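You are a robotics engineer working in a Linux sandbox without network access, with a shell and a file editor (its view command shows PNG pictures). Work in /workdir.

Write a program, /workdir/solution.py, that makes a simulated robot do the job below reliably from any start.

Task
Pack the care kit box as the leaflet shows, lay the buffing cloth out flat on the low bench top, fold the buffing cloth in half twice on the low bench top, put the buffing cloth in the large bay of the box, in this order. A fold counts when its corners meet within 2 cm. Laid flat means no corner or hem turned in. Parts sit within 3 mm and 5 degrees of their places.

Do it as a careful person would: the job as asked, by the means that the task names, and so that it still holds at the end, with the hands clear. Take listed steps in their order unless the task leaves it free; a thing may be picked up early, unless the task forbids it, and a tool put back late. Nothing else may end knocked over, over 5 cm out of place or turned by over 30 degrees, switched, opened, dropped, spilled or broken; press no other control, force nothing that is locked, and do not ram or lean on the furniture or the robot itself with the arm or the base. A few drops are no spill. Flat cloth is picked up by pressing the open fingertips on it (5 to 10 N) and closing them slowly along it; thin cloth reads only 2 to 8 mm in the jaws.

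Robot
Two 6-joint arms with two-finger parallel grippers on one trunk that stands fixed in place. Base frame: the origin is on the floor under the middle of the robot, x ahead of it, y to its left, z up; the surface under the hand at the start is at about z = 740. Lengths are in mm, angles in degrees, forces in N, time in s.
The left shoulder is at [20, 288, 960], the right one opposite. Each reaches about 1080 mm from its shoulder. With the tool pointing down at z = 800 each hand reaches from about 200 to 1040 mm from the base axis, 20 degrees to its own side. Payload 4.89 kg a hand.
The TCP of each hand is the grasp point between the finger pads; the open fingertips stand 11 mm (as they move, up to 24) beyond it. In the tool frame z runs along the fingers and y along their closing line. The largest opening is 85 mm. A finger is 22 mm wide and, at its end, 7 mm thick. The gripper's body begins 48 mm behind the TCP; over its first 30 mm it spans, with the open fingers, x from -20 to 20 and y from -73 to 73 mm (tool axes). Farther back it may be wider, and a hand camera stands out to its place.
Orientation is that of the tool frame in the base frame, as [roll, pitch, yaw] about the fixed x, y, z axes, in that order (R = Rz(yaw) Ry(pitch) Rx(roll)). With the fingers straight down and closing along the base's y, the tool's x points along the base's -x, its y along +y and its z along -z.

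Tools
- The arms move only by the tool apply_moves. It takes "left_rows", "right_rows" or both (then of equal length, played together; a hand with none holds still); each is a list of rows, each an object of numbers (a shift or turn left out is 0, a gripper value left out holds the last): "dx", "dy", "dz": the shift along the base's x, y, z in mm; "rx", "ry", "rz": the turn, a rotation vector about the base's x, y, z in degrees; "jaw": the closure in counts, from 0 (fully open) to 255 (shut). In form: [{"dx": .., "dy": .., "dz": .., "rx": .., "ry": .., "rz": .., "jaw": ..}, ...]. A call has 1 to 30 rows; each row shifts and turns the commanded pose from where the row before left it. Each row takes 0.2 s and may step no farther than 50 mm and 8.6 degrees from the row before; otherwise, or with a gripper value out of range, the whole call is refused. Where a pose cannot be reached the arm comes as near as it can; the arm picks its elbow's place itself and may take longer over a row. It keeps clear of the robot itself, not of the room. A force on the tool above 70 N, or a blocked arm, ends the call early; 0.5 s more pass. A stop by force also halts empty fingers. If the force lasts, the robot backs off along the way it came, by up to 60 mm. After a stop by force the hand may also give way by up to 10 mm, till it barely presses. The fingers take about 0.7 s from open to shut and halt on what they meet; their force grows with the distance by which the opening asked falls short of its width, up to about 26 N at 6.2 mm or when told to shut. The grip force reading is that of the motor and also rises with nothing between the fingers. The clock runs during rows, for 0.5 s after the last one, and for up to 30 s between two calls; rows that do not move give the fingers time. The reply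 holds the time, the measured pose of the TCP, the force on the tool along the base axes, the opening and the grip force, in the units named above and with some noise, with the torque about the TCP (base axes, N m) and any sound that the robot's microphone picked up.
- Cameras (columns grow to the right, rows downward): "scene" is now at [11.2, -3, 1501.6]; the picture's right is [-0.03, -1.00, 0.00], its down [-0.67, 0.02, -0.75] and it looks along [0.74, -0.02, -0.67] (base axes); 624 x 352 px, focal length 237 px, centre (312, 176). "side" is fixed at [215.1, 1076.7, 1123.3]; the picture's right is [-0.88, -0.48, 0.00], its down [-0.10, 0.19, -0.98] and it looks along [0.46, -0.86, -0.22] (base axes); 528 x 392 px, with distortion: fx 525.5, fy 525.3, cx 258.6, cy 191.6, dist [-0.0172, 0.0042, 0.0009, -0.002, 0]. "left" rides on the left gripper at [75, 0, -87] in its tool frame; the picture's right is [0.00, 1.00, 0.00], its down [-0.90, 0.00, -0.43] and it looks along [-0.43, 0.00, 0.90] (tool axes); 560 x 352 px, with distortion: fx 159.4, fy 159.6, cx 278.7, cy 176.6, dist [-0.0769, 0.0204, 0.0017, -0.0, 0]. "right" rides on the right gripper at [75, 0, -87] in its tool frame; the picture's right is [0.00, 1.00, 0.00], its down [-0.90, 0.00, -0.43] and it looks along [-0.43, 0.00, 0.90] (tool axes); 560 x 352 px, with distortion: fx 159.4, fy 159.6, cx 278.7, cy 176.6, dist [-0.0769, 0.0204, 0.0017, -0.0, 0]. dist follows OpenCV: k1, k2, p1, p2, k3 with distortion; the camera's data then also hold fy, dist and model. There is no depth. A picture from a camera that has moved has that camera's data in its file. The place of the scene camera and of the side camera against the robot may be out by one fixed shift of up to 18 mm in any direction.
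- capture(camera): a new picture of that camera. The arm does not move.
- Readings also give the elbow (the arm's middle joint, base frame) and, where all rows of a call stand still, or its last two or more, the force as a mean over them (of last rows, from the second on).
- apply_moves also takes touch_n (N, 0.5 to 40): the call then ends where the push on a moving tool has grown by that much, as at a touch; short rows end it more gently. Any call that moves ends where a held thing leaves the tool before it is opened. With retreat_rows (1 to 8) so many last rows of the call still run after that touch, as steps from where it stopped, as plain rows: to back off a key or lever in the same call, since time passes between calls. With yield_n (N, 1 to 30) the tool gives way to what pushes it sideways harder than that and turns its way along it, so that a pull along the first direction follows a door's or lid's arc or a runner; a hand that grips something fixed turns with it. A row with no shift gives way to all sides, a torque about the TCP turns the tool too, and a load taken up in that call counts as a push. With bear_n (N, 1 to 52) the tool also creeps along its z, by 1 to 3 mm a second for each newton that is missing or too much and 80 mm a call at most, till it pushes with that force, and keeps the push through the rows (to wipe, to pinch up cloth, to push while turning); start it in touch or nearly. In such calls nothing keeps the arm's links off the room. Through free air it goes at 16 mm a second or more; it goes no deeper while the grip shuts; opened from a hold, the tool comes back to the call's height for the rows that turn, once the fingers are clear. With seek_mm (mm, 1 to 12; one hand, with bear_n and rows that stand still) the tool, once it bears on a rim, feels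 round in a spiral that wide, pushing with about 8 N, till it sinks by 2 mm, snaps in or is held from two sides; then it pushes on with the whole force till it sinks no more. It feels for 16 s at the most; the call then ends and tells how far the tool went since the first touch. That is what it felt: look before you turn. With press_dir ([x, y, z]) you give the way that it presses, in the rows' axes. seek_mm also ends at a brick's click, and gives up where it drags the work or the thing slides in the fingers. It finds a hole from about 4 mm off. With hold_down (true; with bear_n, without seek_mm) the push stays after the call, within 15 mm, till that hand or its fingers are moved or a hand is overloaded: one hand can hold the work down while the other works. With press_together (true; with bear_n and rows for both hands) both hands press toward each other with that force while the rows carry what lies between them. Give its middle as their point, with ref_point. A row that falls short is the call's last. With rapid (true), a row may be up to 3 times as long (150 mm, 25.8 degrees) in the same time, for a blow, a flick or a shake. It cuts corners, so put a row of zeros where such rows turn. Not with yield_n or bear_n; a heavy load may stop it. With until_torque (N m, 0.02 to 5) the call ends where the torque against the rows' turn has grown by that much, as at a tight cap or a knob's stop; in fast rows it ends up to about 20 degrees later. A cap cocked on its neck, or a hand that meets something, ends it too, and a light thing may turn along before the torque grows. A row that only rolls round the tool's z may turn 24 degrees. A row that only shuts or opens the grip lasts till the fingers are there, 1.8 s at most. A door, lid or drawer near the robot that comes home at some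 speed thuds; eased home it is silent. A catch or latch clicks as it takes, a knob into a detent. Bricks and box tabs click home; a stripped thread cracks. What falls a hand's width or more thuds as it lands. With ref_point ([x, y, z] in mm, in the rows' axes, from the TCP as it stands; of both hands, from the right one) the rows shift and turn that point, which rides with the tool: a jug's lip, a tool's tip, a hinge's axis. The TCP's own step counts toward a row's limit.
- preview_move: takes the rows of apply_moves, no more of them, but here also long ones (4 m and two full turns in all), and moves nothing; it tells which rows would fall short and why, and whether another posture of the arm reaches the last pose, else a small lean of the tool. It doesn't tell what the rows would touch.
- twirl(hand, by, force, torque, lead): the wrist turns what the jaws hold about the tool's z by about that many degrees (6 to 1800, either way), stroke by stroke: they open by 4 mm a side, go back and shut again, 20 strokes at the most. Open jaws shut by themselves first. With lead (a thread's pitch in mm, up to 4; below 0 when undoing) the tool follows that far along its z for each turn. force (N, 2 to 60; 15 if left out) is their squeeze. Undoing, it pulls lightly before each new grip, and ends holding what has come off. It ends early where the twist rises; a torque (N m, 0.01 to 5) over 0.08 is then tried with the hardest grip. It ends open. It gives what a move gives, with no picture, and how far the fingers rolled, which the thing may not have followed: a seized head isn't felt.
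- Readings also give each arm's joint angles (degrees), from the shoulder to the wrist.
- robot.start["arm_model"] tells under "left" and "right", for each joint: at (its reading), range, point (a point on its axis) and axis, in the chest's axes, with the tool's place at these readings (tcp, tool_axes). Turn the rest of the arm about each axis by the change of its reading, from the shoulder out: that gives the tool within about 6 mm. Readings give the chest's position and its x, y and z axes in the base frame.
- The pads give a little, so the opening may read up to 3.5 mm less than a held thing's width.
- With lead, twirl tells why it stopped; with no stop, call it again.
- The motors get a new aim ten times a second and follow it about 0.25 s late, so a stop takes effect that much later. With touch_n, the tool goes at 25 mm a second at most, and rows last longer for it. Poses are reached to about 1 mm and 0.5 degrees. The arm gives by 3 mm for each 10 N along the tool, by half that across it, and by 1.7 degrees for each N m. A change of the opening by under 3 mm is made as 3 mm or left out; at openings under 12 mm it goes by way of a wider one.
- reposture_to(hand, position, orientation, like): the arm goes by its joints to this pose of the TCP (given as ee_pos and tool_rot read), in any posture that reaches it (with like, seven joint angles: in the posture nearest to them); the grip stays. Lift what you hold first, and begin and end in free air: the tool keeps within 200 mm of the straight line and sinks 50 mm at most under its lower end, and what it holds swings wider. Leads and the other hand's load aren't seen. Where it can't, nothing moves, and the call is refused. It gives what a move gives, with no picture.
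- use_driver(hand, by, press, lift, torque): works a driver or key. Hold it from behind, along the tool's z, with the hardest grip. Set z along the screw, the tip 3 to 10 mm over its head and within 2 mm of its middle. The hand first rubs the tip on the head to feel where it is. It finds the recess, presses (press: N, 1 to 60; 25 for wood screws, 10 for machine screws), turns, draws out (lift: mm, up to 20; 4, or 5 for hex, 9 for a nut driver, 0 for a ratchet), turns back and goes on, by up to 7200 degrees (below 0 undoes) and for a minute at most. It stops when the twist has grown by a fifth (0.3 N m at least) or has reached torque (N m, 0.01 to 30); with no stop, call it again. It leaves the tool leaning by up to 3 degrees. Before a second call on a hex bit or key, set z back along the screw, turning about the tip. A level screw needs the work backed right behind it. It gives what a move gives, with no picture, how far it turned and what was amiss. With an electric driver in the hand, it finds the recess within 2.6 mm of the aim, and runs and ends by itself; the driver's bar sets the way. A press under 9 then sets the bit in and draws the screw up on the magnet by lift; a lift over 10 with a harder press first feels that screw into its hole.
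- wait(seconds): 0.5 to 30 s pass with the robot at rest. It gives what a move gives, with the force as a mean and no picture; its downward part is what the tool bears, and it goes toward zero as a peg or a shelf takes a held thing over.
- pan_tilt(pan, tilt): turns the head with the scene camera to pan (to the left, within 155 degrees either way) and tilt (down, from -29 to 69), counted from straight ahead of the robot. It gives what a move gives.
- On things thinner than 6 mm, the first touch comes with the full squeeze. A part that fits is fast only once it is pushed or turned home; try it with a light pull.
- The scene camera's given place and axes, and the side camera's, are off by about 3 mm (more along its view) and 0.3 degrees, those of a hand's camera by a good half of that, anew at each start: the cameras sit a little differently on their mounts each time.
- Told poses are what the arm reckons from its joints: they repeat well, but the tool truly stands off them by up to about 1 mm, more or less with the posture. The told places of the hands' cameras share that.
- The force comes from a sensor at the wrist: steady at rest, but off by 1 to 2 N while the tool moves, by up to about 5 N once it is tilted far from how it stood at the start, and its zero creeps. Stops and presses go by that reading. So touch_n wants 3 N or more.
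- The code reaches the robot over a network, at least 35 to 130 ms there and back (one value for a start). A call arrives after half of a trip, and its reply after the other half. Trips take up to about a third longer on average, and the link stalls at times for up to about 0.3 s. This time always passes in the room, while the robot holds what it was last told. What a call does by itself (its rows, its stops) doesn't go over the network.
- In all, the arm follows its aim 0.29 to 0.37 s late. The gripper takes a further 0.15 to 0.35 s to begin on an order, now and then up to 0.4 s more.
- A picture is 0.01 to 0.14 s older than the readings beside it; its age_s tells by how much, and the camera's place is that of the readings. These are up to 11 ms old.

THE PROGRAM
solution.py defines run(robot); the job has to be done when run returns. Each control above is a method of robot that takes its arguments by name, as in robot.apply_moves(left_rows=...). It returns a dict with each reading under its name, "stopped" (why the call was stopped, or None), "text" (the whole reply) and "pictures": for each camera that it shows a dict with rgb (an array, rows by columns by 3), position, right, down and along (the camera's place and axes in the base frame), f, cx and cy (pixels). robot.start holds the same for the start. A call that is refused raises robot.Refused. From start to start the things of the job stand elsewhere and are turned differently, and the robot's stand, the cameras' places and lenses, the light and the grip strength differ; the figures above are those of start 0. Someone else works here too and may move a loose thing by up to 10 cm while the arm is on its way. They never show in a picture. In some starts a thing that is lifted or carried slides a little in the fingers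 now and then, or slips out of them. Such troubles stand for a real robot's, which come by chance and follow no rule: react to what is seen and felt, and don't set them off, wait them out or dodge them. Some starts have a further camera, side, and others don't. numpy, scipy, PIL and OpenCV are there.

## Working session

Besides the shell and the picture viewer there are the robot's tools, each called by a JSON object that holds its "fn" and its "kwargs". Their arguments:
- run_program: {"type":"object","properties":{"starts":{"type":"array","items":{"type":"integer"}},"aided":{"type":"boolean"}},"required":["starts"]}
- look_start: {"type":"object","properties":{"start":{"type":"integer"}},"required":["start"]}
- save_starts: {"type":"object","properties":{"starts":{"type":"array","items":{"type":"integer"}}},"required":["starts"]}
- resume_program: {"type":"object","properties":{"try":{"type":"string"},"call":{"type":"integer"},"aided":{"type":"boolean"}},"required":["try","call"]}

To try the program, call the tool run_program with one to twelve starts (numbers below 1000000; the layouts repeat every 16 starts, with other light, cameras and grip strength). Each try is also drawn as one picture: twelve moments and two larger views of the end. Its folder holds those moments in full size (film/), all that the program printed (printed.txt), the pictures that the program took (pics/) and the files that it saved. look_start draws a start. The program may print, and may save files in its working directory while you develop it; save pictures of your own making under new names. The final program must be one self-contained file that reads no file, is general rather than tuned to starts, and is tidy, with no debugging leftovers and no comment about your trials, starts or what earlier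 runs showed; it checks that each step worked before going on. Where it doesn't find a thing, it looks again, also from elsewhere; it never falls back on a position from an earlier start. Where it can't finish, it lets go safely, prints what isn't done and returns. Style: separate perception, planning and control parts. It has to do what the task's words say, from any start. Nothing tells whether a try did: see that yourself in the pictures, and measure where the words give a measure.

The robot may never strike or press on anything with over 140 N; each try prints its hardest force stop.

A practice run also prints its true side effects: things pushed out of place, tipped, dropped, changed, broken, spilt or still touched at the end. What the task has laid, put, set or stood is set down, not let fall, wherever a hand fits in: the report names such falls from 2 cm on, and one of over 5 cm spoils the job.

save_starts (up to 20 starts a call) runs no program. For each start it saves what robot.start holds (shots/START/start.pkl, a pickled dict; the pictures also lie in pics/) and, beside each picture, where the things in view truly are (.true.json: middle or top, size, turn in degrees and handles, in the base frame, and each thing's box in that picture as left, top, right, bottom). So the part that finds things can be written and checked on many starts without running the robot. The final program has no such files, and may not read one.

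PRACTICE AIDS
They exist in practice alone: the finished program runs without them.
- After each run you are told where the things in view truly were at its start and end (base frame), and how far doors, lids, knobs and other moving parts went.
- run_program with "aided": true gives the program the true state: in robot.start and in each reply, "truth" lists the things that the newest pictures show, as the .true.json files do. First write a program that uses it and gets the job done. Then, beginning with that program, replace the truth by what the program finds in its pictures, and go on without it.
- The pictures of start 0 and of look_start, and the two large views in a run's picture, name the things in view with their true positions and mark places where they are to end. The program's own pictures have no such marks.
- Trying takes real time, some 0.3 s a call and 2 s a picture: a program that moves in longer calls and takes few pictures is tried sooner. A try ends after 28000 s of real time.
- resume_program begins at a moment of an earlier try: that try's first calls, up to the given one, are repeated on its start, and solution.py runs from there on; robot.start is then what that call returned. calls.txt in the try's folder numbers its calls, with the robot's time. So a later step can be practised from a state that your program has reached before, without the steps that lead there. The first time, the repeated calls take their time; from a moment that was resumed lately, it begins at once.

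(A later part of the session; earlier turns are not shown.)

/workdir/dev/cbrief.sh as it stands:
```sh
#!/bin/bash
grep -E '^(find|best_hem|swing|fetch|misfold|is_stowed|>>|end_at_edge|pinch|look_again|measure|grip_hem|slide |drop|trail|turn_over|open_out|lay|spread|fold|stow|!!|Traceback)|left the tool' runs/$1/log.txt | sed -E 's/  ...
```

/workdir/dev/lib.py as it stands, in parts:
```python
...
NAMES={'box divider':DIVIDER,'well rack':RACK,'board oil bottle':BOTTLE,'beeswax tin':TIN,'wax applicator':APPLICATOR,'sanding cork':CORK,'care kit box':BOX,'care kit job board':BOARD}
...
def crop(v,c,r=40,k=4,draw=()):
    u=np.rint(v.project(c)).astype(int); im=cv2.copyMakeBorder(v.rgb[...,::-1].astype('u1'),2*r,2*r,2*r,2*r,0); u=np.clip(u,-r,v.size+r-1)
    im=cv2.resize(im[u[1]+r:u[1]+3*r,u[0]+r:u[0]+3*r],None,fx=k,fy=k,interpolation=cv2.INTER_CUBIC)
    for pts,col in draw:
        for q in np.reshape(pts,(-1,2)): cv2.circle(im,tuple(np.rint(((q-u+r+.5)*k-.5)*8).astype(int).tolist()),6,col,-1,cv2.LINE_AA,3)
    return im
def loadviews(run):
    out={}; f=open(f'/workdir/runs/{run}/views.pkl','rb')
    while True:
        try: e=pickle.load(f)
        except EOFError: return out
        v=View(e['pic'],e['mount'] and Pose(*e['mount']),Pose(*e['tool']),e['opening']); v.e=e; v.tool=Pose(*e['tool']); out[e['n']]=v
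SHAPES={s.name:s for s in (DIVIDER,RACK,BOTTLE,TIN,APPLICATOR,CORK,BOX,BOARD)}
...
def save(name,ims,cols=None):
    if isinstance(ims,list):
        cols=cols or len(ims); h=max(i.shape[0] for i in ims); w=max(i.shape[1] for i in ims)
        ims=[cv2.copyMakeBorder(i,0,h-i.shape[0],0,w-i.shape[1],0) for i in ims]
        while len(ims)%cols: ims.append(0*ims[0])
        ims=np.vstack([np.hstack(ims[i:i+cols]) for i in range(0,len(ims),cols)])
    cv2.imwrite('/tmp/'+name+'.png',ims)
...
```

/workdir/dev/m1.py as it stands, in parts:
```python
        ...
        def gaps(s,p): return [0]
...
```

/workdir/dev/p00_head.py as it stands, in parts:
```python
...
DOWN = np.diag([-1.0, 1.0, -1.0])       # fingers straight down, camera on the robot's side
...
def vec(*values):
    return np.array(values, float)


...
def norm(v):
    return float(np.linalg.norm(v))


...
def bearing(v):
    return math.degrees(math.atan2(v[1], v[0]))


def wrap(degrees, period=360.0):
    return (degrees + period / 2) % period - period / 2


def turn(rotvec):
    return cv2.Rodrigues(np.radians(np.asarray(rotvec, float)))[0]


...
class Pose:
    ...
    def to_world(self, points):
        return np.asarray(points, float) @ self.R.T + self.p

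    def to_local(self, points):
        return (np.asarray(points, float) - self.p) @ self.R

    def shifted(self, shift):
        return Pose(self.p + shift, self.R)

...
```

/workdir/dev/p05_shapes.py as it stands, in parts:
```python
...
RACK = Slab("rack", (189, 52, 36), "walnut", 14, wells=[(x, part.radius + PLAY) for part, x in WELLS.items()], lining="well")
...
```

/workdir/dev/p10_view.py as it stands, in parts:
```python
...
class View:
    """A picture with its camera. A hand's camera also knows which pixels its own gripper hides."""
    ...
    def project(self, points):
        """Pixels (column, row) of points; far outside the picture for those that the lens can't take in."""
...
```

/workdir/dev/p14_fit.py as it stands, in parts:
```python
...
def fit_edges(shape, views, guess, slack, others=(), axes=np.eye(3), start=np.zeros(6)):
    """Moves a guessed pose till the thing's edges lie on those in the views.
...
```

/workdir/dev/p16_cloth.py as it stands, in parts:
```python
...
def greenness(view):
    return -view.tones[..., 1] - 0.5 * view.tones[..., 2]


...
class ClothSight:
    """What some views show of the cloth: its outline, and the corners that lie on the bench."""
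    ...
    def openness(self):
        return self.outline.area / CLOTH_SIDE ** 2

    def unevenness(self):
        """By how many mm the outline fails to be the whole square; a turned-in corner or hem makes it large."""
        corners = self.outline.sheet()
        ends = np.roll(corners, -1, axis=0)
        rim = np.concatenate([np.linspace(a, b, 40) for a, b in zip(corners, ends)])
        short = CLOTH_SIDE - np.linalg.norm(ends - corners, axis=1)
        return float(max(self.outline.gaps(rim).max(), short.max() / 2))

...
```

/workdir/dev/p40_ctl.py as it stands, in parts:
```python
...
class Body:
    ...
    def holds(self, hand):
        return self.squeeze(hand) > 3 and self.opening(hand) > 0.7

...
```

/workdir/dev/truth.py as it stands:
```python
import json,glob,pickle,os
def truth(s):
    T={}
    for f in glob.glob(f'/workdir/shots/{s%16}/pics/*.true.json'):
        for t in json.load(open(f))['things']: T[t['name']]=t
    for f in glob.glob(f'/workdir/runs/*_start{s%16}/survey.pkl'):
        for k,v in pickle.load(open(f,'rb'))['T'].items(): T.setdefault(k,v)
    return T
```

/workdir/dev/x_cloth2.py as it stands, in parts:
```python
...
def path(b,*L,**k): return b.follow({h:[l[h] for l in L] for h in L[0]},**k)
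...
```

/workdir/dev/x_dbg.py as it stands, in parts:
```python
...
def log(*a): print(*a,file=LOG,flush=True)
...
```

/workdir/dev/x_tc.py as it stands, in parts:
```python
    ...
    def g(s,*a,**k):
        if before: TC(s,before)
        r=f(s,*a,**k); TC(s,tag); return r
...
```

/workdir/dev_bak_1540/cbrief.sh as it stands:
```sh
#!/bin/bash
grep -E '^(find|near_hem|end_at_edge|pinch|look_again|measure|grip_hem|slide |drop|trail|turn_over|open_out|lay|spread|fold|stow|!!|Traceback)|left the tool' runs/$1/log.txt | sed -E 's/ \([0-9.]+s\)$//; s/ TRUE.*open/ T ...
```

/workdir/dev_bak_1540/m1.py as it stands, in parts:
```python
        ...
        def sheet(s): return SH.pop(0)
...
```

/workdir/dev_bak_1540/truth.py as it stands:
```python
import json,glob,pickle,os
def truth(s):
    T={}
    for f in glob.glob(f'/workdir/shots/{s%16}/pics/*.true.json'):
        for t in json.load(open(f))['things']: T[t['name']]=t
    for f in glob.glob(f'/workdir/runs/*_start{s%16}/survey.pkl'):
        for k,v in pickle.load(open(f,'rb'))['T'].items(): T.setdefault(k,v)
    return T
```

```bash
cd /workdir; grep -E '^(>>|look_again|misfold|spread)|^   view' runs/044_start7/log.txt | tail -42 | sed -E 's/GAPS \[[^]]*\]//; s/\([0-9.]+s\)//' | cut -c1-175; cat > /tmp/a.py <<'EOF'
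exec(open('/workdir/dev/lib.py').read())
for r in ('044_start7','044_start12','043_start10'):
  V=loadviews(r)
  for n in list(V)[-9:]:
    t=V[n].e['truth']['buffing cloth']
    if t['top_z']>800: print(r,n,t['own_corners'],t['top_z'],V[n].tool.to_world(24*Z).round(),[V[n].tool.to_local(c).round().tolist() for c in t['own_corners']])
EOF
python3 /tmp/a.py
```

```text
   view 487 right [768 11 1073]
   view 495 left [551 57 921]
   view 503 right [735 -114 1072]
   view 505 right [735 21 1072]
   view 513 left [551 36 921]
   view 514 right [554 -146 917]
>> gripped  TRUE [587 -192 746] [610 73 741] [884 100 746] [882 -193 741] top 751 open 0.98
>> landed  TRUE [897 -194 771] [883 75 754] [633 102 741] [632 -191 741] top 773 open 0.92
>> released  TRUE [927 -193 746] [911 75 756] [633 102 741] [632 -191 741] top 756 open 0.99
>> patted  TRUE [927 -193 745] [920 86 758] [633 102 741] [632 -191 741] top 758 open 0.99
   view 531 right [769 -122 1073]
   view 533 right [767 10 1072]
spread FLAT t=966 
   view 541 left [552 63 921]
   view 542 right [553 -174 918]
>> gripped  TRUE [884 -204 746] [877 75 759] [592 92 745] [591 -201 748] top 759 open 0.98
   view 548 left [822 147 882]
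look_again left exp [877 89] 45 f0.0 seen [883 67] 28 f1.6 TRUE [883 -204 746] [876 75 759] [830 89 786] [829 -203 789] top 789 open 0.50 
   view 549 right [821 -257 877]
look_again right exp [877 -199] -45 f0.0 seen [881 -201] -44 f0.2 TRUE [883 -204 746] [876 75 759] [830 89 786] [829 -203 789] top 789 open 0.50 
>> landed  TRUE [894 -208 746] [878 71 759] [858 77 765] [856 -213 772] top 772 open 0.50
>> released  TRUE [893 -209 745] [893 76 755] [893 75 755] [884 -214 743] top 755 open 0.50
>> patted  TRUE [893 -209 745] [894 79 752] [894 76 752] [884 -214 743] top 753 open 0.50
   view 560 right [810 -120 997]
   view 562 right [808 -16 997]
misfold 1 5.4  TRUE [893 -209 745] [894 79 752] [894 76 752] [884 -214 743] top 753 open 0.50 
   view 569 right [559 -57 934]
>> gripped  TRUE [595 -127 745] [878 -127 755] [876 -128 754] [588 -117 748] top 755 open 0.51
   view 575 left [822 99 868]
look_again left exp [881 22] 45 f0.0 seen [889 13] 37 f0.5 TRUE [829 -127 782] [880 -127 753] [878 -128 752] [829 -117 788] top 788 open 0.27 
   view 576 right [822 -201 862]
look_again right exp [877 -126] -45 f0.0 seen [882 -121] -36 f0.8 TRUE [829 -127 782] [880 -127 753] [878 -128 752] [829 -117 788] top 788 open 0.27 
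>> landed  TRUE [854 -125 767] [881 -127 754] [879 -128 754] [854 -115 772] top 773 open 0.26
>> released  TRUE [877 -126 751] [882 -129 752] [879 -129 751] [885 -119 749] top 757 open 0.26
>> patted  TRUE [877 -126 750] [882 -130 751] [880 -129 750] [885 -119 748] top 757 open 0.26
   view 587 right [813 -106 997]
   view 589 right [812 -3 997]
misfold 2 6.7  TRUE [877 -126 750] [882 -130 751] [880 -129 750] [885 -119 748] top 757 open 0.26 
   view 597 right [555 -2 934]
>> gripped  TRUE [595 74 751] [590 77 751] [593 77 751] [588 68 748] top 757 open 0.26
   view 605 left [724 273 1054]
>> released  TRUE [871 367 752] [847 351 747] [875 373 751] [866 375 751] top 761 open 0.27
044_start7 605 [[860.0, 240.0, 961.0], [807.0, 263.0, 930.0], [868.0, 245.0, 962.0], [860.0, 240.0, 966.0]] 976.0 [799. 216. 958.] [[-61.0, 20.0, 9.0], [-8.0, 55.0, 25.0], [-69.0, 23.0, 6.0], [-61.0, 17.0, 5.0]]
044_start12 481 [[857.0, 258.0, 963.0], [854.0, 251.0, 961.0], [862.0, 250.0, 964.0], [868.0, 243.0, 967.0]] 981.0 [803. 217. 960.] [[-54.0, 33.0, 1.0], [-51.0, 28.0, 6.0], [-59.0, 26.0, 4.0], [-65.0, 18.0, 5.0]]
043_start10 82 [[847.0, 268.0, 949.0], [843.0, 258.0, 953.0], [853.0, 257.0, 959.0], [855.0, 247.0, 952.0]] 982.0 [802. 215. 960.] [[-45.0, 52.0, 7.0], [-41.0, 41.0, 8.0], [-51.0, 37.0, 4.0], [-53.0, 32.0, 15.0]]
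```

```bash
cd /workdir; grep -E '^(>>|find )|^   view' runs/044_start7/log.txt | sed -n '/find open 0.92/,/uneven 7.3/p' | sed -E 's/GAPS \[[^]]*\]//; s/\([0-9.]+s\)//; s/\[[0-9]+ -?[0-9]+\] -?[0-9]+ f[0-9.]+( \| )?//g' | cut -c1-130 | grep -v landed; cat dev/cshow.py
```

```text
find open 0.92 uneven 45.4  TRUE [918 -222 754] [920 19 741] [691 119 741] [641 -168 743] top 759 open 0.90 
   view 411 left [551 64 921]
   view 412 right [553 -172 918]
>> gripped  TRUE [878 -206 752] [847 42 741] [591 90 746] [592 -200 746] top 756 open 0.94
>> released  TRUE [635 -209 741] [645 61 741] [926 91 747] [929 -200 741] top 761 open 0.97
>> patted  TRUE [635 -209 741] [645 61 741] [926 91 744] [929 -200 741] top 761 open 0.97
   view 429 right [769 -121 1073]
   view 431 right [769 11 1072]
find open 1.00 uneven 15.9  TRUE [635 -209 741] [645 61 741] [926 91 744] [929 -200 741] top 761 open 0.97 
   view 439 left [551 34 921]
   view 440 right [553 -166 918]
>> gripped  TRUE [593 -192 747] [598 80 735] [880 108 745] [883 -184 741] top 754 open 0.98
>> released  TRUE [928 -180 746] [907 89 757] [632 114 741] [633 -179 741] top 757 open 0.98
>> patted  TRUE [929 -180 745] [909 86 753] [632 114 741] [633 -179 741] top 753 open 0.99
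   view 457 right [769 -121 1073]
   view 459 right [768 10 1072]
find open 1.01 uneven 13.4  TRUE [929 -180 745] [909 86 753] [632 114 741] [633 -179 741] top 753 open 0.99 
   view 467 left [552 63 921]
   view 468 right [553 -175 918]
>> gripped  TRUE [884 -204 745] [867 62 753] [592 92 746] [592 -201 745] top 753 open 0.98
>> released  TRUE [632 -206 741] [638 73 741] [926 92 747] [929 -200 741] top 756 open 0.98
>> patted  TRUE [632 -206 741] [638 73 741] [927 92 745] [929 -200 741] top 756 open 0.98
   view 485 right [770 -122 1074]
   view 487 right [768 11 1073]
find open 1.01 uneven 13.2  TRUE [632 -206 741] [638 73 741] [927 92 745] [929 -200 741] top 756 open 0.98 
   view 495 left [551 57 921]
   view 503 right [735 -114 1072]
   view 505 right [735 21 1072]
find open 0.99 uneven 14.5  TRUE [591 -194 732] [612 73 741] [890 98 747] [886 -194 741] top 753 open 0.99 
   view 513 left [551 36 921]
   view 514 right [554 -146 917]
>> gripped  TRUE [587 -192 746] [610 73 741] [884 100 746] [882 -193 741] top 751 open 0.98
>> released  TRUE [927 -193 746] [911 75 756] [633 102 741] [632 -191 741] top 756 open 0.99
>> patted  TRUE [927 -193 745] [920 86 758] [633 102 741] [632 -191 741] top 758 open 0.99
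   view 531 right [769 -122 1073]
   view 533 right [767 10 1072]
find open 1.01 uneven 7.3  TRUE [927 -193 745] [920 86 758] [633 102 741] [632 -191 741] top 758 open 0.99 
# cshow.py out cols run[:from[:to]] ... : top views of the cloth pictures taken from high up
exec(open('/workdir/dev/lib.py').read())
def show(v,reg,k=2.2,lab=''):
    O=Outline([v],reg); C=O.corners()
    G=bench_grid(reg,k,CLOTH_Z)[::-1,::-1]
    im=np.ascontiguousarray(v.sample(v.rgb,v.project(G))[...,::-1]).clip(0,255).astype('u1')
    px=lambda p:(int((G[0,0,1]-p[1])/k+.5),int((G[0,0,0]-p[0])/k+.5))
    for c in C:
        if c.flaw<3: cv2.putText(im,'%.1f'%c.flaw,px(c.p+25*c.out+20*Y-5*X),0,.35,(200,0,0),1)
    t=v.e['truth'].get('buffing cloth')
    if t:
        for i,c in enumerate(t['own_corners']): cv2.circle(im,px(c),2,(0,0,255),-1)
    cv2.putText(im,lab,(2,12),0,.4,(0,0,0),1); return im
if __name__=='__main__':
  ims=[]
  for a in sys.argv[3:]:
    r,*rg=a.split(':'); V=loadviews(r); lo=int(rg[0]) if rg else 0; hi=int(rg[1]) if len(rg)>1 else 9999; last=-9
    for n,v in V.items():
        if lo<=n<=hi and v.camera.p[2]>1020 and v.camera.p[1]<60 and v.e['places'].get('box',[[0,0]])[0][1]>250:
            if n-last>3: f=v.e['front']; ims.append(show(v,((f-30,-370),(f+430,210)),lab='%s %d %s'%(r[9:],n,v.e['hand'][0])))
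            last=n
  save(sys.argv[1],ims,int(sys.argv[2]))
```

```bash
cd /workdir; cat > /tmp/a.py <<'EOF'
exec(open('/workdir/dev/lib.py').read())
V=loadviews('044_start7'); ims=[]
for n in (411,431,439,459,487,495,513,533,548):
    v=V[n]; t=v.e['truth']['buffing cloth']; c=np.array(t['own_corners'],float)
    v.rgb=(255*(v.rgb/np.percentile(v.rgb[greenness(v)>0.25][:,1],99.5)/1.1).clip(0,1)).astype('f4')
    im=crop(v,c[1],30,6,[(v.project(c),(0,0,255))]); cv2.putText(im,str(n),(2,14),0,.5,(0,0,255),1); ims.append(im)
save('o',ims,3)
EOF
python3 /tmp/a.py
```

```text
(no output)
```

View /tmp/o.png

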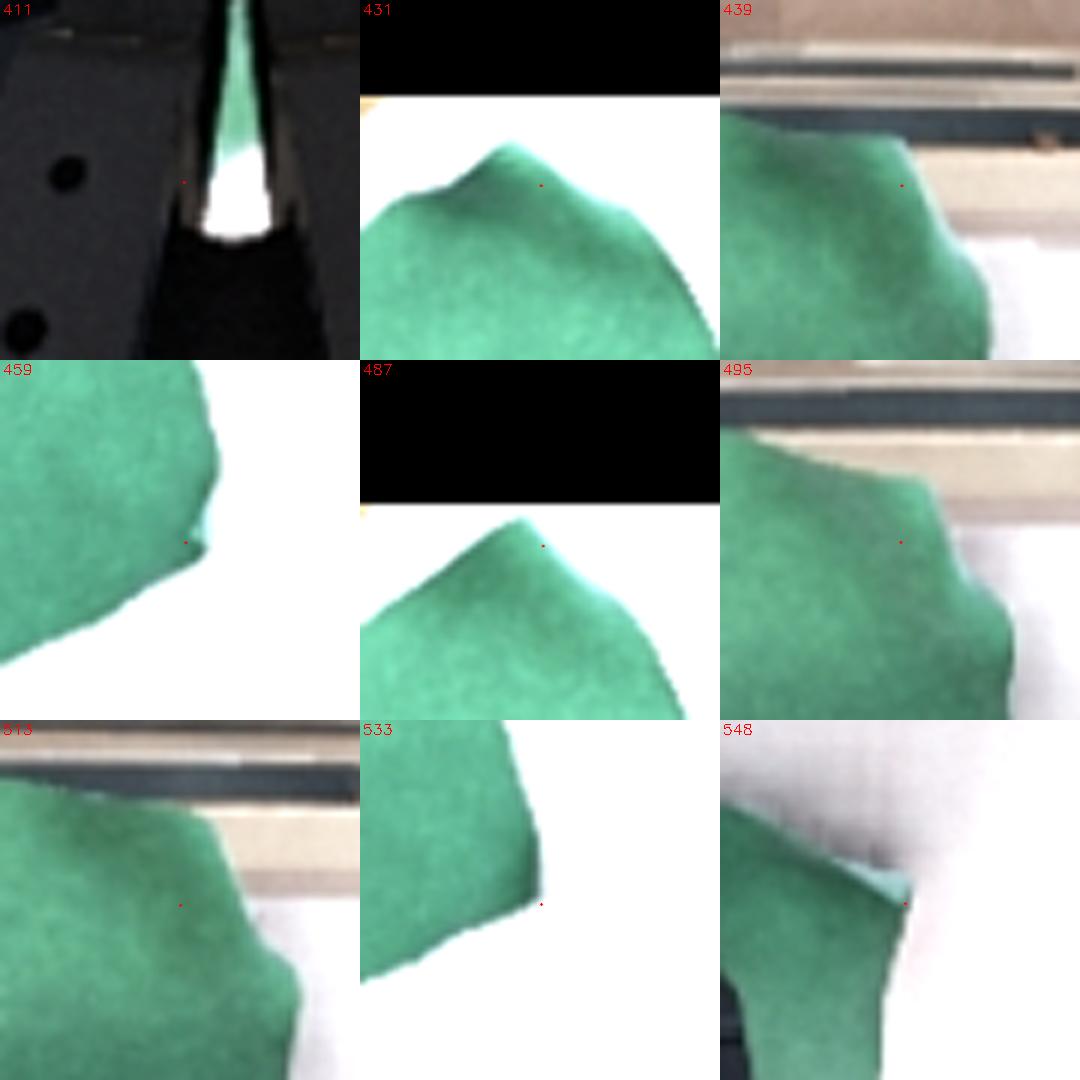

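```bash
cd /workdir; grep -B2 -A12 "fit_in FAILED" runs/044_start12/log.txt | grep -v "^   view" | cut -c1-190; dev/cbrief.sh 044_start12 130 | grep -v -E "^(slide|end_at|look_ag|>> (gri|lan|rel))"
```

```text
   . 101 213.9 r[733.7 -510.3 805.9] o52.0/29 F[0.7 -0.6 -2.5]  
   . 102 215.6 r[729.2 -457.1 852.1] o0.0/12 F[0.0 -0.1 0.0] T[0.02 -0.01 -0.03]  stopped in row 5 (right hand): the held thing left the tool; the commanded pose is now the
!! fit_in FAILED a hand was stopped on its way
   . 103 216.8 l[470.4 470.3 980.2] o85.1/0 F[-0.5 0.0 -0.1]  
   . 104 218.5 r[729.1 -457.4 852.0] o12.9/0 F[0.1 -0.7 -0.1]  
   . 105 219.9 r[728.5 -457.0 900.0] o12.9/0 F[0.9 -0.5 -0.4]  
   . 106 223.9 r[733.7 156.9 940.8] o85.1/0 F[0.1 -0.8 0.3]  
refit_box True sup 0.99/240 [772.2 91.7 755.7] yaw 89.99 tilt 0.0 TRUE [772 91 756] y90 t0 (0.2s)
   . 108 226.6 r[684.4 -65.6 942.8] o85.1/0 F[0.9 -0.5 -0.4]  
   . 110 229.0 r[684.1 -315.0 943.4] o85.1/0 F[0.5 -0.1 -0.1]  
   . 112 231.4 r[684.2 -555.4 942.3] o85.1/0 F[0.1 -0.1 -0.1]  
--
   . 238 469.4 r[914.9 -570.0 821.0] o25.5/30 F[0.3 0.1 -0.1]  
   . 239 472.3 r[856.0 -392.6 937.0] o0.0/25 F[0.6 -0.4 0.4] T[0.04 0.10 0.01]  stopped in row 10 (right hand): the held thing left the tool; the commanded pose is now th
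!! fit_in FAILED a hand was stopped on its way
   . 240 473.5 l[470.4 470.3 980.3] o85.1/0 F[0.4 0.1 0.7]  
   . 241 475.1 r[856.1 -392.9 937.0] o12.9/0 F[0.7 -0.6 0.1]  
   . 242 478.2 r[809.8 26.4 940.1] o85.1/0 F[0.7 -1.1 -0.2]  
refit_box True sup 0.98/229 [772.7 91.0 755.8] yaw 89.98 tilt 0.0 TRUE [772 91 756] y90 t0 (0.4s)
   . 244 481.0 r[759.3 -195.3 942.8] o85.1/0 F[0.1 0.1 -0.1]  
   . 246 483.4 r[759.3 -445.8 943.0] o85.1/0 F[0.5 0.1 -0.2]  
   . 248 485.8 r[759.0 -685.7 942.7] o85.1/0 F[0.6 0.5 0.2]  
   . 250 487.9 r[899.4 -685.3 942.4] o85.1/0 F[0.1 -0.2 -0.1]  
   . 102 215.6 r[729.2 -457.1 852.1] o0.0/12 F[0.0 -0.1 0.0] T[0.02 -0.01 -0.03]  stopped in row 5 (right hand): the held thing le
!! fit_in FAILED a hand was stopped on its way
   . 239 472.3 r[856.0 -392.6 937.0] o0.0/25 F[0.6 -0.4 0.4] T[0.04 0.10 0.01]  stopped in row 10 (right hand): the held thing lef
!! fit_in FAILED a hand was stopped on its way
drop 
find open 0.24 uneven 85.9 [747 -175] 119 f1.0 | [823 -268] -133 f1.2 | [722 -231] -158 f1.5 | [955 -101] 72 f2.1 T 0.24
best_hem None
pinch right [747 -175] 119 f1.0 yaw -61 lean 0 o2.8/30 T 0.23
trail right yaw 90
pinch left [860 -49] 46 f9.0 yaw -112 lean 10 o1.6/30 T 0.28
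lay apart 262
open_out t=659
find open 0.38 uneven 114.5 [728 -145] -174 f0.6 | [917 50] 50 f3.7 | [916 -266] -62 f4.1 T 0.38
best_hem L [917 50] 50 f3.7 R [728 -145] -174 f0.6
grip_hem y38 o2.8/30 y-173 o2.1/30
lay apart 211
>> patted GAPS [237 259 290 293 364 395] T 0.83
turn_over t=723
find open 0.84 uneven 24.6 [637 -180] -135 f0.0 | [699 101] 118 f0.3 | [926 -184] -47 f0.3 | [933 82] 58 f2.5 T 0.83
best_hem L [637 -180] -135 f0.0 R [926 -184] -47 f0.3
swing t=746
find open 0.81 uneven 32.6 [652 68] 143 f0.3 | [710 -219] -120 f0.3 | [932 69] 45 f0.3 | [964 -142] -9 f1.8 T 0.80
best_hem L [652 68] 143 f0.3 R [710 -219] -120 f0.3
grip_hem y75 o1.6/30 y-182 o1.6/30
lay apart 258
>> patted GAPS [288 291 292 293 409 414] T 1.00
turn_over t=800
find open 1.01 uneven 5.6 [637 86] 134 f0.2 | [930 -202] -45 f0.3 | [928 90] 45 f0.4 | [637 -205] -133 f0.7 T 1.00
best_hem L [637 86] 134 f0.2 R [637 -205] -133 f0.7
spread FLAT t=811
grip_hem y74 o1.6/30 y-181 o1.6/30
>> patted GAPS [4 4 285 288 289 292] T 0.50
fold_over t=855
find close
misfold 1 6.1 GAPS [4 4 285 288 289 292] T 0.50
measure [813.0 -51.6 744.5] yaw -0.62 tilt 0.0 size [141.8 289.7]
grip_hem y5 o2.3/29 y-105 o2.8/30
>> patted GAPS [3 3 6 9 10 10] T 0.27
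fold_over t=914
find close
misfold 2 8.9 GAPS [3 3 6 9 10 10] T 0.27
measure [811.3 -60.0 744.5] yaw -4.41 tilt 0.0 size [147.2 146.4]
grip_hem y3 o3.2/30
stow t=996
find close
misfold 2 6.1 GAPS [2 3 4 9 11 11] T 0.26
is_stowed True
```

```bash
cd /workdir; cat > /tmp/a.py <<'EOF'
exec(open('/workdir/dev/lib.py').read())
H=pickle.load(open('/tmp/holds.pkl','rb')); R=[]
for o in H:
    if not o['first'] or o['run']<'030' or o['run']=='042_start7': continue
    e=o['e']; v=View(e['pic'],e['mount'] and Pose(*e['mount']),Pose(*e['tool']),e['opening']); T=Pose(*e['tool']); part=SHAPES[o['part']]
    if o['tt']>5: continue
    t=e['truth'][[k for k,s in NAMES.items() if s is part][0]]
    R0=turn(o['take'][3:6])@DOWN
    if part is RACK:
        cands=[R0,R0@turn(180*Z)]; R0=min(cands,key=lambda R:abs(wrap(bearing((T.R@R)[:,0])-t['yaw'])))
    held=Pose(vec(*o['take'][:3]),R0); g=T@held; true=o['loc']-held.p
    st=fit_edges(part,[v],g,(1.5,1.5,.15,.15,.15,.4),(),T.R)
    fs=[fit_edges(part,[v],g.shifted(dz*T.R[:,2]),(1.2,1.5,.15,.15,.15,.4),(),T.R) for dz in (-2,0,2,4,6,8)]
    fr=max((fit_edges(part,[v],g,(1.2,1.5,3,.15,.15,.4),(),T.R,vec(0,0,dz,0,0,0)) for dz in (0,4.5)),key=lambda f:f.count*f.support)
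    R.append((o['part'],o['run'],true,[f.count for f in fs],[f.change[0] for f in fs],fr.change,st.change))
for r in sorted(R,key=lambda r:(r[0],r[2][2])): print(r[0][:4],r[1][:3]+r[1][9:],'true x%.1f z%.1f'%(r[2][0],r[2][2]),'counts',*r[3],'| free x%.1f z%.1f | steady x%.1f'%(r[5][0],r[5][2],r[6][0]))
EOF
timeout 550 python3 /tmp/a.py
```

```text
appl 03113 true x0.7 z1.0 counts 23 23 30 22 18 19 | free x0.5 z1.3 | steady x0.9
appl 0319 true x0.9 z1.1 counts 23 22 26 24 22 20 | free x0.1 z2.3 | steady x0.8
appl 0314 true x-0.9 z1.2 counts 22 25 29 27 17 20 | free x-0.3 z1.4 | steady x0.2
appl 0447 true x0.9 z1.4 counts 22 24 24 24 21 19 | free x-0.4 z-0.2 | steady x-0.5
appl 0309 true x0.1 z1.4 counts 25 26 26 24 21 20 | free x0.9 z0.7 | steady x1.2
appl 0303 true x-0.7 z1.5 counts 24 27 28 25 17 20 | free x0.7 z-0.9 | steady x0.3
appl 0313 true x-0.9 z1.7 counts 24 24 25 23 22 23 | free x0.4 z-0.1 | steady x0.4
appl 04411 true x1.4 z1.8 counts 16 18 19 17 16 15 | free x1.1 z1.9 | steady x1.9
appl 0426 true x-0.2 z1.9 counts 23 23 23 22 18 22 | free x0.1 z1.7 | steady x0.6
appl 04412 true x0.4 z2.0 counts 23 24 24 19 18 18 | free x0.9 z-0.8 | steady x0.6
appl 0310 true x-0.8 z2.1 counts 21 20 22 19 17 21 | free x-0.0 z1.2 | steady x0.2
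appl 0312 true x-1.0 z2.4 counts 22 23 29 17 18 20 | free x-0.3 z-0.6 | steady x-0.5
appl 04210 true x-1.0 z3.1 counts 23 23 22 24 19 20 | free x-0.1 z0.9 | steady x0.3
bott 04412 true x0.9 z-0.2 counts 40 48 42 41 27 27 | free x0.7 z-1.0 | steady x0.3
bott 0426 true x-0.5 z-0.2 counts 46 54 40 30 25 25 | free x0.2 z0.2 | steady x0.3
bott 0448 true x-0.2 z-0.2 counts 41 44 41 32 32 29 | free x1.5 z-1.8 | steady x0.8
bott 0302 true x-0.5 z-0.1 counts 41 43 44 23 26 28 | free x-0.1 z-1.3 | steady x-0.8
bott 0303 true x0.5 z0.0 counts 41 43 46 44 26 23 | free x-0.3 z-1.2 | steady x-0.9
bott 0303 true x0.4 z0.0 counts 38 39 43 40 28 26 | free x-0.5 z-0.8 | steady x-0.9
bott 03013 true x0.0 z0.1 counts 35 45 39 34 28 23 | free x0.8 z-0.7 | steady x0.4
bott 0309 true x0.2 z0.1 counts 37 38 42 41 36 26 | free x-0.1 z2.3 | steady x1.2
bott 0313 true x-0.8 z0.1 counts 43 47 44 38 24 20 | free x-0.5 z0.2 | steady x-0.4
bott 0309 true x-0.3 z0.1 counts 39 46 42 36 32 26 | free x-0.1 z1.3 | steady x0.7
bott 0309 true x0.6 z0.2 counts 40 49 44 42 36 36 | free x0.1 z1.5 | steady x1.0
bott 0309 true x0.1 z0.2 counts 40 42 46 43 33 28 | free x0.0 z1.9 | steady x1.1
bott 04411 true x1.3 z0.2 counts 37 41 33 29 22 18 | free x1.5 z-0.3 | steady x1.4
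bott 0309 true x0.4 z0.3 counts 39 45 45 40 32 29 | free x-0.3 z2.3 | steady x0.8
bott 03013 true x-0.3 z0.3 counts 33 40 43 33 29 27 | free x0.8 z-0.1 | steady x0.8
bott 0315 true x0.1 z0.4 counts 40 41 40 32 26 27 | free x0.4 z-1.7 | steady x-0.4
bott 03013 true x0.3 z0.4 counts 34 41 43 36 32 26 | free x0.9 z-0.0 | steady x0.9
bott 0302 true x-0.5 z0.5 counts 39 38 43 40 23 28 | free x-0.2 z-1.3 | steady x-0.8
bott 03113 true x-0.3 z0.6 counts 36 40 43 35 29 22 | free x0.6 z0.1 | steady x0.7
bott 0302 true x-0.6 z0.6 counts 37 41 42 29 25 30 | free x-0.3 z-1.1 | steady x-0.8
bott 0319 true x0.8 z0.7 counts 40 41 44 44 40 24 | free x1.0 z0.3 | steady x1.1
bott 0302 true x-0.4 z0.8 counts 45 46 46 24 23 27 | free x-1.2 z-0.4 | steady x-1.4
bott 0312 true x-0.2 z1.0 counts 41 41 46 38 32 30 | free x1.5 z-1.0 | steady x1.0
bott 03013 true x0.0 z1.2 counts 40 41 40 39 35 23 | free x0.4 z0.4 | steady x0.7
bott 04210 true x-0.4 z1.3 counts 33 37 43 43 30 29 | free x-0.1 z0.4 | steady x0.1
bott 0314 true x-0.6 z1.4 counts 38 44 41 44 36 33 | free x1.2 z-0.6 | steady x0.9
bott 0447 true x0.2 z3.2 counts 38 42 45 45 27 26 | free x-0.6 z1.5 | steady x0.1
cork 03113 true x-0.2 z-1.8 counts 22 21 19 20 21 18 | free x0.0 z-1.8 | steady x-0.8
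cork 0313 true x0.3 z-0.9 counts 20 24 13 15 16 17 | free x-1.6 z-0.1 | steady x-1.6
cork 0319 true x1.1 z-0.8 counts 22 25 24 19 17 19 | free x0.0 z0.5 | steady x0.3
cork 04412 true x0.6 z-0.6 counts 21 29 26 18 17 16 | free x-0.2 z0.8 | steady x0.2
cork 04210 true x-0.3 z-0.3 counts 21 27 17 16 20 19 | free x-0.7 z0.5 | steady x-0.5
cork 0312 true x-0.6 z-0.3 counts 22 21 16 18 18 17 | free x-0.6 z-2.4 | steady x-1.6
cork 0310 true x-0.9 z0.4 counts 23 25 25 21 21 20 | free x-0.2 z-0.4 | steady x-0.4
cork 0447 true x-0.2 z0.9 counts 16 21 10 11 14 15 | free x-2.0 z-0.1 | steady x-2.2
cork 0314 true x-0.5 z4.9 counts 25 24 22 22 24 21 | free x1.5 z0.7 | steady x1.8
divi 0315 true x1.3 z-0.8 counts 18 19 19 16 15 15 | free x-0.4 z-1.4 | steady x-0.0
divi 0310 true x-1.1 z-0.6 counts 17 16 17 14 14 15 | free x-1.5 z-0.3 | steady x-1.4
divi 04412 true x0.9 z-0.5 counts 18 18 18 17 13 13 | free x0.5 z0.2 | steady x0.4
divi 03013 true x-1.9 z-0.4 counts 15 17 15 16 14 15 | free x-1.6 z-0.0 | steady x-1.6
divi 04411 true x1.6 z-0.3 counts 17 18 17 15 13 11 | free x0.8 z-1.2 | steady x1.1
divi 0426 true x-0.2 z-0.3 counts 17 16 16 16 11 13 | free x-0.3 z-0.2 | steady x-0.3
divi 0302 true x0.3 z-0.3 counts 18 18 17 15 11 11 | free x-0.9 z-0.6 | steady x-0.8
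divi 0314 true x0.0 z-0.2 counts 18 17 17 17 12 9 | free x-1.0 z0.7 | steady x-1.2
divi 0303 true x-0.2 z-0.1 counts 18 19 21 20 16 11 | free x-1.1 z0.9 | steady x-1.4
divi 0312 true x0.1 z0.1 counts 18 18 17 16 10 10 | free x-0.5 z-0.6 | steady x-0.4
divi 04210 true x-0.7 z0.1 counts 17 17 17 14 14 15 | free x-0.8 z-1.0 | steady x-0.6
divi 0312 true x-0.8 z0.1 counts 17 17 18 17 11 10 | free x-1.8 z0.3 | steady x0.2
divi 0314 true x0.2 z0.1 counts 17 17 17 15 12 15 | free x-0.1 z-0.7 | steady x0.1
divi 0313 true x0.7 z0.2 counts 18 19 17 15 13 9 | free x0.9 z-1.0 | steady x1.2
divi 0448 true x1.2 z0.5 counts 18 20 20 19 17 14 | free x0.8 z-0.1 | steady x0.8
divi 0447 true x0.6 z0.5 counts 15 16 17 17 14 12 | free x-1.4 z1.3 | steady x-1.7
divi 0303 true x1.2 z0.6 counts 18 18 18 18 15 13 | free x-0.4 z0.7 | steady x-0.6
divi 0319 true x0.1 z1.5 counts 18 18 18 18 17 15 | free x-0.5 z1.3 | steady x-0.9
divi 0309 true x1.7 z3.9 counts 11 18 18 18 17 17 | free x0.5 z2.4 | steady x-0.1
divi 03113 true x-1.6 z4.3 counts 14 16 16 17 16 14 | free x-2.0 z2.3 | steady x-0.8
divi 0447 true x-0.9 z5.8 counts 12 12 15 15 16 17 | free x-1.2 z2.9 | steady x-0.2
rack 0310 true x1.3 z-1.0 counts 51 66 31 25 17 9 | free x0.8 z-0.8 | steady x0.3
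rack 04411 true x-0.6 z-1.0 counts 57 66 25 20 20 10 | free x-0.9 z-0.9 | steady x-1.4
rack 04412 true x0.2 z-0.5 counts 48 78 32 27 26 27 | free x-0.7 z-0.2 | steady x-0.8
rack 0302 true x0.5 z-0.4 counts 54 71 33 26 24 23 | free x-0.5 z-0.3 | steady x-0.5
rack 0313 true x1.0 z-0.4 counts 40 78 31 26 23 27 | free x-1.2 z-0.4 | steady x-1.1
rack 0314 true x0.8 z-0.3 counts 39 74 33 31 22 26 | free x-0.4 z-0.3 | steady x-0.4
rack 0312 true x-0.3 z-0.2 counts 45 76 34 30 25 26 | free x-0.3 z-0.5 | steady x-0.3
rack 03113 true x-0.9 z-0.1 counts 47 72 38 34 27 26 | free x-1.3 z0.3 | steady x-1.1
rack 0447 true x0.1 z-0.1 counts 35 81 36 23 23 22 | free x-1.9 z-0.2 | steady x-1.9
rack 0448 true x-1.3 z0.0 counts 43 70 39 34 27 20 | free x-2.2 z0.4 | steady x-2.0
rack 0309 true x0.3 z0.0 counts 42 63 34 30 20 10 | free x-0.1 z-0.8 | steady x-0.2
rack 0310 true x0.2 z0.0 counts 43 83 39 27 20 19 | free x-0.2 z0.3 | steady x-0.2
rack 0303 true x-0.3 z0.2 counts 51 60 25 26 20 25 | free x-2.0 z-0.9 | steady x-1.9
rack 0319 true x0.1 z0.2 counts 34 67 30 25 20 17 | free x-0.8 z-0.3 | steady x-0.8
rack 04210 true x0.1 z0.4 counts 38 76 32 26 27 23 | free x-0.8 z-0.0 | steady x-0.8
rack 03013 true x-1.4 z1.7 counts 23 45 73 38 33 29 | free x-1.4 z2.1 | steady x0.4
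rack 0315 true x1.4 z4.2 counts 16 18 38 89 53 38 | free x1.3 z4.1 | steady x0.5
rack 0426 true x0.4 z6.5 counts 7 22 21 50 84 73 | free x0.1 z6.7 | steady x-1.1
tin 0426 true x-0.3 z-1.3 counts 32 30 21 22 23 19 | free x0.1 z-1.3 | steady x-0.7
tin 0309 true x-0.2 z-1.2 counts 38 44 35 26 32 32 | free x-0.1 z0.1 | steady x-0.0
tin 0447 true x0.7 z-1.1 counts 34 39 24 23 17 15 | free x-1.8 z-0.4 | steady x-2.0
tin 0313 true x-1.0 z-0.9 counts 33 38 28 18 17 23 | free x-0.2 z-0.2 | steady x-0.3
tin 0310 true x-0.4 z-0.8 counts 34 25 18 19 19 20 | free x-0.6 z-1.4 | steady x-1.3
tin 04412 true x-0.2 z-0.8 counts 31 32 31 19 24 27 | free x-0.4 z0.2 | steady x-0.3
tin 0319 true x1.6 z-0.7 counts 43 50 40 35 36 34 | free x0.3 z-0.3 | steady x0.0
tin 03113 true x0.1 z-0.7 counts 34 36 30 27 24 25 | free x0.1 z-0.1 | steady x-0.0
tin 0303 true x-0.4 z-0.7 counts 30 38 31 23 18 22 | free x-0.1 z0.5 | steady x0.2
tin 0315 true x0.4 z-0.6 counts 28 31 37 25 24 23 | free x-0.7 z0.3 | steady x-0.6
tin 0314 true x-1.2 z-0.5 counts 32 37 37 17 23 27 | free x-0.6 z0.5 | steady x-0.4
tin 0312 true x-0.7 z-0.4 counts 30 40 18 18 21 11 | free x-0.7 z-1.0 | steady x-1.6
tin 0447 true x0.2 z-0.3 counts 39 43 33 33 36 34 | free x-1.5 z-0.3 | steady x-1.8
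tin 04411 true x1.3 z-0.1 counts 26 25 26 24 23 21 | free x2.1 z-1.2 | steady x0.5
tin 04210 true x-0.6 z0.4 counts 32 41 40 22 27 27 | free x-0.8 z0.6 | steady x-0.4
```

```bash
cd /workdir; cat > /tmp/a.py <<'EOF'
exec(open('/workdir/dev/lib.py').read())
import re
for d in sorted(glob.glob('/workdir/runs/0[34]*_start*')):
    if not os.path.exists(d+'/log.txt'): continue
    L=open(d+'/log.txt').read().split('\n'); V=None
    for i,l in enumerate(L):
        m=re.match(r'find open (\d\.\d+)',l)
        if m and float(m[1])>0.94:
            ns=[]; j=i-1
            while j>0 and L[j].startswith('   '):
                if L[j].startswith('   view'): ns.append(int(L[j].split()[1]))
                j-=1
            V=V or loadviews(os.path.basename(d)); vs=[V[n] for n in ns[:2]]; f=vs[0].e['front']
            S=ClothSight(vs,((f-70,-480),(f+500,480))); sq=S.outline.sheet(); g=S.outline.gaps(sq); c=np.array(vs[0].e['truth']['buffing cloth']['own_corners'])
            k=[np.linalg.norm(c[:,:2]-q[:2],axis=1).argmin() for q in sq]
            print(os.path.basename(d)[:3],os.path.basename(d)[9:],'open %.2f un %.1f'%(S.openness(),S.unevenness()),' | '.join('g%.0f d%.0f h%.0f'%(gg,norm(c[kk,:2]-q[:2]),c[kk,2]-741) for gg,kk,q in zip(g,k,sq)))
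EOF
timeout 550 python3 /tmp/a.py; cat dev/mock.py dev/m1.py /tmp/f.py
```

```text
034 0 open 0.97 un 14.6 g2 d2 h0 | g6 d6 h0 | g15 d18 h0 | g6 d10 h0
034 0 open 1.00 un 6.9 g1 d5 h5 | g3 d10 h4 | g4 d9 h8 | g7 d10 h7
035 0 open 0.98 un 8.0 g3 d2 h2 | g1 d7 h0 | g3 d7 h2 | g8 d4 h0
035 7 open 0.95 un 15.5 g8 d9 h0 | g3 d16 h6 | g4 d2 h0 | g9 d8 h0
035 7 open 1.01 un 3.7 g4 d5 h0 | g3 d5 h0 | g1 d7 h2 | g4 d5 h1
036 11 open 0.98 un 5.3 g1 d3 h0 | g1 d9 h4 | g1 d5 h3 | g5 d1 h4
036 15 open 0.97 un 7.3 g3 d1 h0 | g1 d3 h10 | g2 d2 h14 | g5 d4 h3
036 6 open 1.00 un 3.6 g3 d3 h0 | g1 d4 h0 | g3 d3 h1 | g4 d2 h0
039 10 open 1.00 un 4.7 g3 d3 h7 | g2 d2 h1 | g3 d4 h1 | g5 d3 h4
042 10 open 1.00 un 4.5 g0 d1 h5 | g3 d2 h0 | g1 d5 h0 | g5 d7 h0
042 6 open 1.00 un 6.9 g4 d2 h2 | g2 d5 h0 | g2 d8 h0 | g7 d5 h0
042 6 open 0.98 un 9.4 g4 d10 h13 | g9 d12 h4 | g2 d3 h6 | g4 d3 h5
042 6 open 1.00 un 5.5 g6 d2 h0 | g3 d3 h0 | g1 d6 h2 | g4 d4 h0
043 10 open 1.00 un 4.6 g3 d3 h7 | g1 d3 h1 | g3 d4 h1 | g5 d4 h4
044 12 open 1.01 un 5.6 g6 d3 h2 | g2 d3 h6 | g1 d3 h0 | g3 d3 h3
044 7 open 1.00 un 15.9 g6 d8 h0 | g1 d6 h0 | g1 d6 h3 | g16 d21 h0
044 7 open 1.01 un 13.4 g5 d4 h0 | g1 d7 h4 | g13 d25 h12 | g3 d2 h0
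044 7 open 1.01 un 13.2 g3 d5 h0 | g3 d5 h0 | g2 d7 h4 | g13 d15 h0
044 7 open 0.99 un 14.5 g3 d7 h-9 | g2 d4 h0 | g1 d5 h6 | g14 d28 h0
044 7 open 1.01 un 7.3 g4 d3 h0 | g2 d6 h4 | g7 d12 h17 | g4 d3 h0
"""Kinematic mock robot to catch script bugs offline. usage: mock.py start"""
import sys,pickle,os,numpy as np,copy
os.chdir('/tmp'); sys.path.insert(0,'/workdir/dev')
from truth import truth
G={}; exec(compile(open('/workdir/solution.py').read(),'solution.py','exec'),G)
from scipy.spatial.transform import Rotation
g=np.stack(np.meshgrid(np.arange(-42,102,4.),np.arange(-80,81,4.),np.arange(-130,26,4.)),-1).reshape(-1,3); dd=G['gripper_distance'](g,30); CLOUD=g[(dd<0.5)&(dd>-4)]
class Mock:
    class Refused(Exception): pass
    def __init__(s,n):
        s.start=pickle.load(open(f'/workdir/shots/{n}/start.pkl','rb')); s.T=list(truth(n).values()); s.start['truth']=s.T
        s.K={h:G['Kinematics'](s.start,h) for h in G['HANDS']}; s.r=dict(s.start); s.t=0; s.n=0
        s.P={h:G['Pose'](np.array(s.start[h+'_ee_pos']),Rotation.from_euler('xyz',s.start[h+'_tool_rot'],degrees=True).as_matrix()) for h in s.K}
    def apply_moves(s,left_rows=None,right_rows=None,**o):
        s.n+=1; TR={}
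        for h,rows in (('left',left_rows),('right',right_rows)):
            if not rows: continue
            assert 1<=len(rows)<=30
            bad=None
            for r in rows:
                d=np.array([r.get(k,0) for k in ('dx','dy','dz')],float); w=np.array([r.get(k,0) for k in ('rx','ry','rz')],float)
                assert np.linalg.norm(d)<=50 and np.linalg.norm(w)<=8.6,(d,w)
                s.P[h]=G['Pose'](s.P[h].p+d,G['turn'](w)@s.P[h].R); q=s.K[h].solve(s.P[h]); TR.setdefault(h,[]).append(s.P[h])
                if q is None: bad=s.P[h]
                else:
                    if abs(q[5]-s.r[h+'_joint angles'][6])>60: print('ROLL JUMP',h,s.n)
                    s.r[h+'_joint angles']=list(np.insert(q,2,0))
                if 'jaw' in r: s.r[h+'_opening']=max(85-r['jaw']/2.95,2.); s.r[h+'_finger_force']=25
            if bad: print('UNREACHABLE call',s.n,h,bad.p.round(),bad.R[:,2].round(2))
            s.r[h+'_ee_pos']=list(s.P[h].p); s.r[h+'_tool_rot']=list(Rotation.from_matrix(s.P[h].R).as_euler('xyz',degrees=True))
        for i in range(len(left_rows or right_rows)):
            A,B=(TR[h][i] if h in TR else s.P[h] for h in s.K); d=G['gripper_distance'](B.to_local(A.to_world(CLOUD)),30).min()
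            db=min((np.maximum(np.linalg.norm(q[:,:2]-(672,237),axis=1)-18,q[:,2]-858)).min() for q in (A.to_world(CLOUD),B.to_world(CLOUD)))
            if d<6 or db<12: print('NEAR call',s.n,'hands %.0f bottle %.0f'%(d,db),A.p.round(),B.p.round()); break
        s.t+=.2*len(left_rows or right_rows)+.6; s.r.update(time_s=round(s.t,1),stopped=None,text=''); return dict(s.r)
    def wait(s,seconds): s.t+=seconds; return dict(s.r,stopped=None)
    def pan_tilt(s,pan,tilt): return dict(s.r,stopped=None)
    def capture(s,camera):
        p=dict(s.start['pictures'].get(camera,s.start['pictures']['scene']))
        if camera in s.P:
            P=s.P[camera]; p.update(position=list(P.to_world([75,0,-87])),right=list(P.R@[0,1,0]),down=list(P.R@[-.9026,0,-.4305]),along=list(P.R@[-.4305,0,.9026]))
        return dict(pictures={camera:p},truth=s.T)
m=Mock(int(sys.argv[1])); G['run'](m); print('mock ok: calls',m.n,'time',round(m.t))
def run(robot):
    global Outline
    body, scene = Body(robot), Scene(); scene.front=FRONT
    eyes = Eyes(body, scene); hands = ClothHands(body, eyes, scene); sp=Spreader(hands); fo=Folder(hands)
    scene.places[BOX]=box_goal(scene,305); scene.refit_box=lambda *a:True
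    class O:
        sure=np.ones(200,bool)
        def __init__(s,*a): s.points=vec(FRONT+140,-80,741.5)+np.array([heading(a)*vec(70,195,0) for a in np.linspace(0,360,200)])
        def gaps(s,p): return [0]
        def corner_near(s,c,r): return c
        def corners(s): return [Corner(vec(FRONT+70,-90,741.5),heading(195),.5)]
    Outline=O; hands.end_at_edge=lambda v,e,*a:e
    class S: outline=O()
    for p,o in ((vec(938,-119,741.5),76),(vec(FRONT+70,-140,741.5),180)):
        eyes.park('left'); eyes.park('right')
        scene.cloth=p[None].copy(); print(p,robot.n); sp.open_out(Corner(p,heading(o),.5))
    for sw in (0,-30,58,-58,90,-110):
        F=level_pose((FRONT+170,-55,741.5),sw); print('turn',sw,robot.n)
        C={'left':Corner(F.to_world((-145,125,0)),heading(135+sw),0),'right':Corner(F.to_world((-145,-125,0)),heading(225+sw),0)}
        S.outline.core=F.p
        sp.turn_over(C) if abs(sw)<60 else sp.swing(S,C)
    F=level_pose((FRONT+70,8,741.5),10); print('short',robot.n); sp.turn_over(sheet_ends(F,(0,235))); print('shorter',robot.n); sp.turn_over(sheet_ends(F,(0,192)))
    F=level_pose((FRONT+170,-55,741.5),0);C=sheet_ends(F,(290,290))
    print('fold',robot.n); fo.first_fold(C); print('f2',robot.n); fo.second_fold(level_pose((FRONT+197,-55,744),2),vec(144,290)); print('stow',robot.n); fo.stow(level_pose((FRONT+197,-55,744),2),vec(144,144))
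    print('stow',robot.n); fo.stow(level_pose((FRONT+207,-45,744),-2),vec(144,144))
    print('fetch',robot.n); S.outline.core=fo.bay().p; sp.fetch(S)
    for h in HANDS:
        body.move(h,tips_down((FRONT,0,1000),0),jaw=0); print('drop',robot.n); hands.drop()
FRONT=660
```

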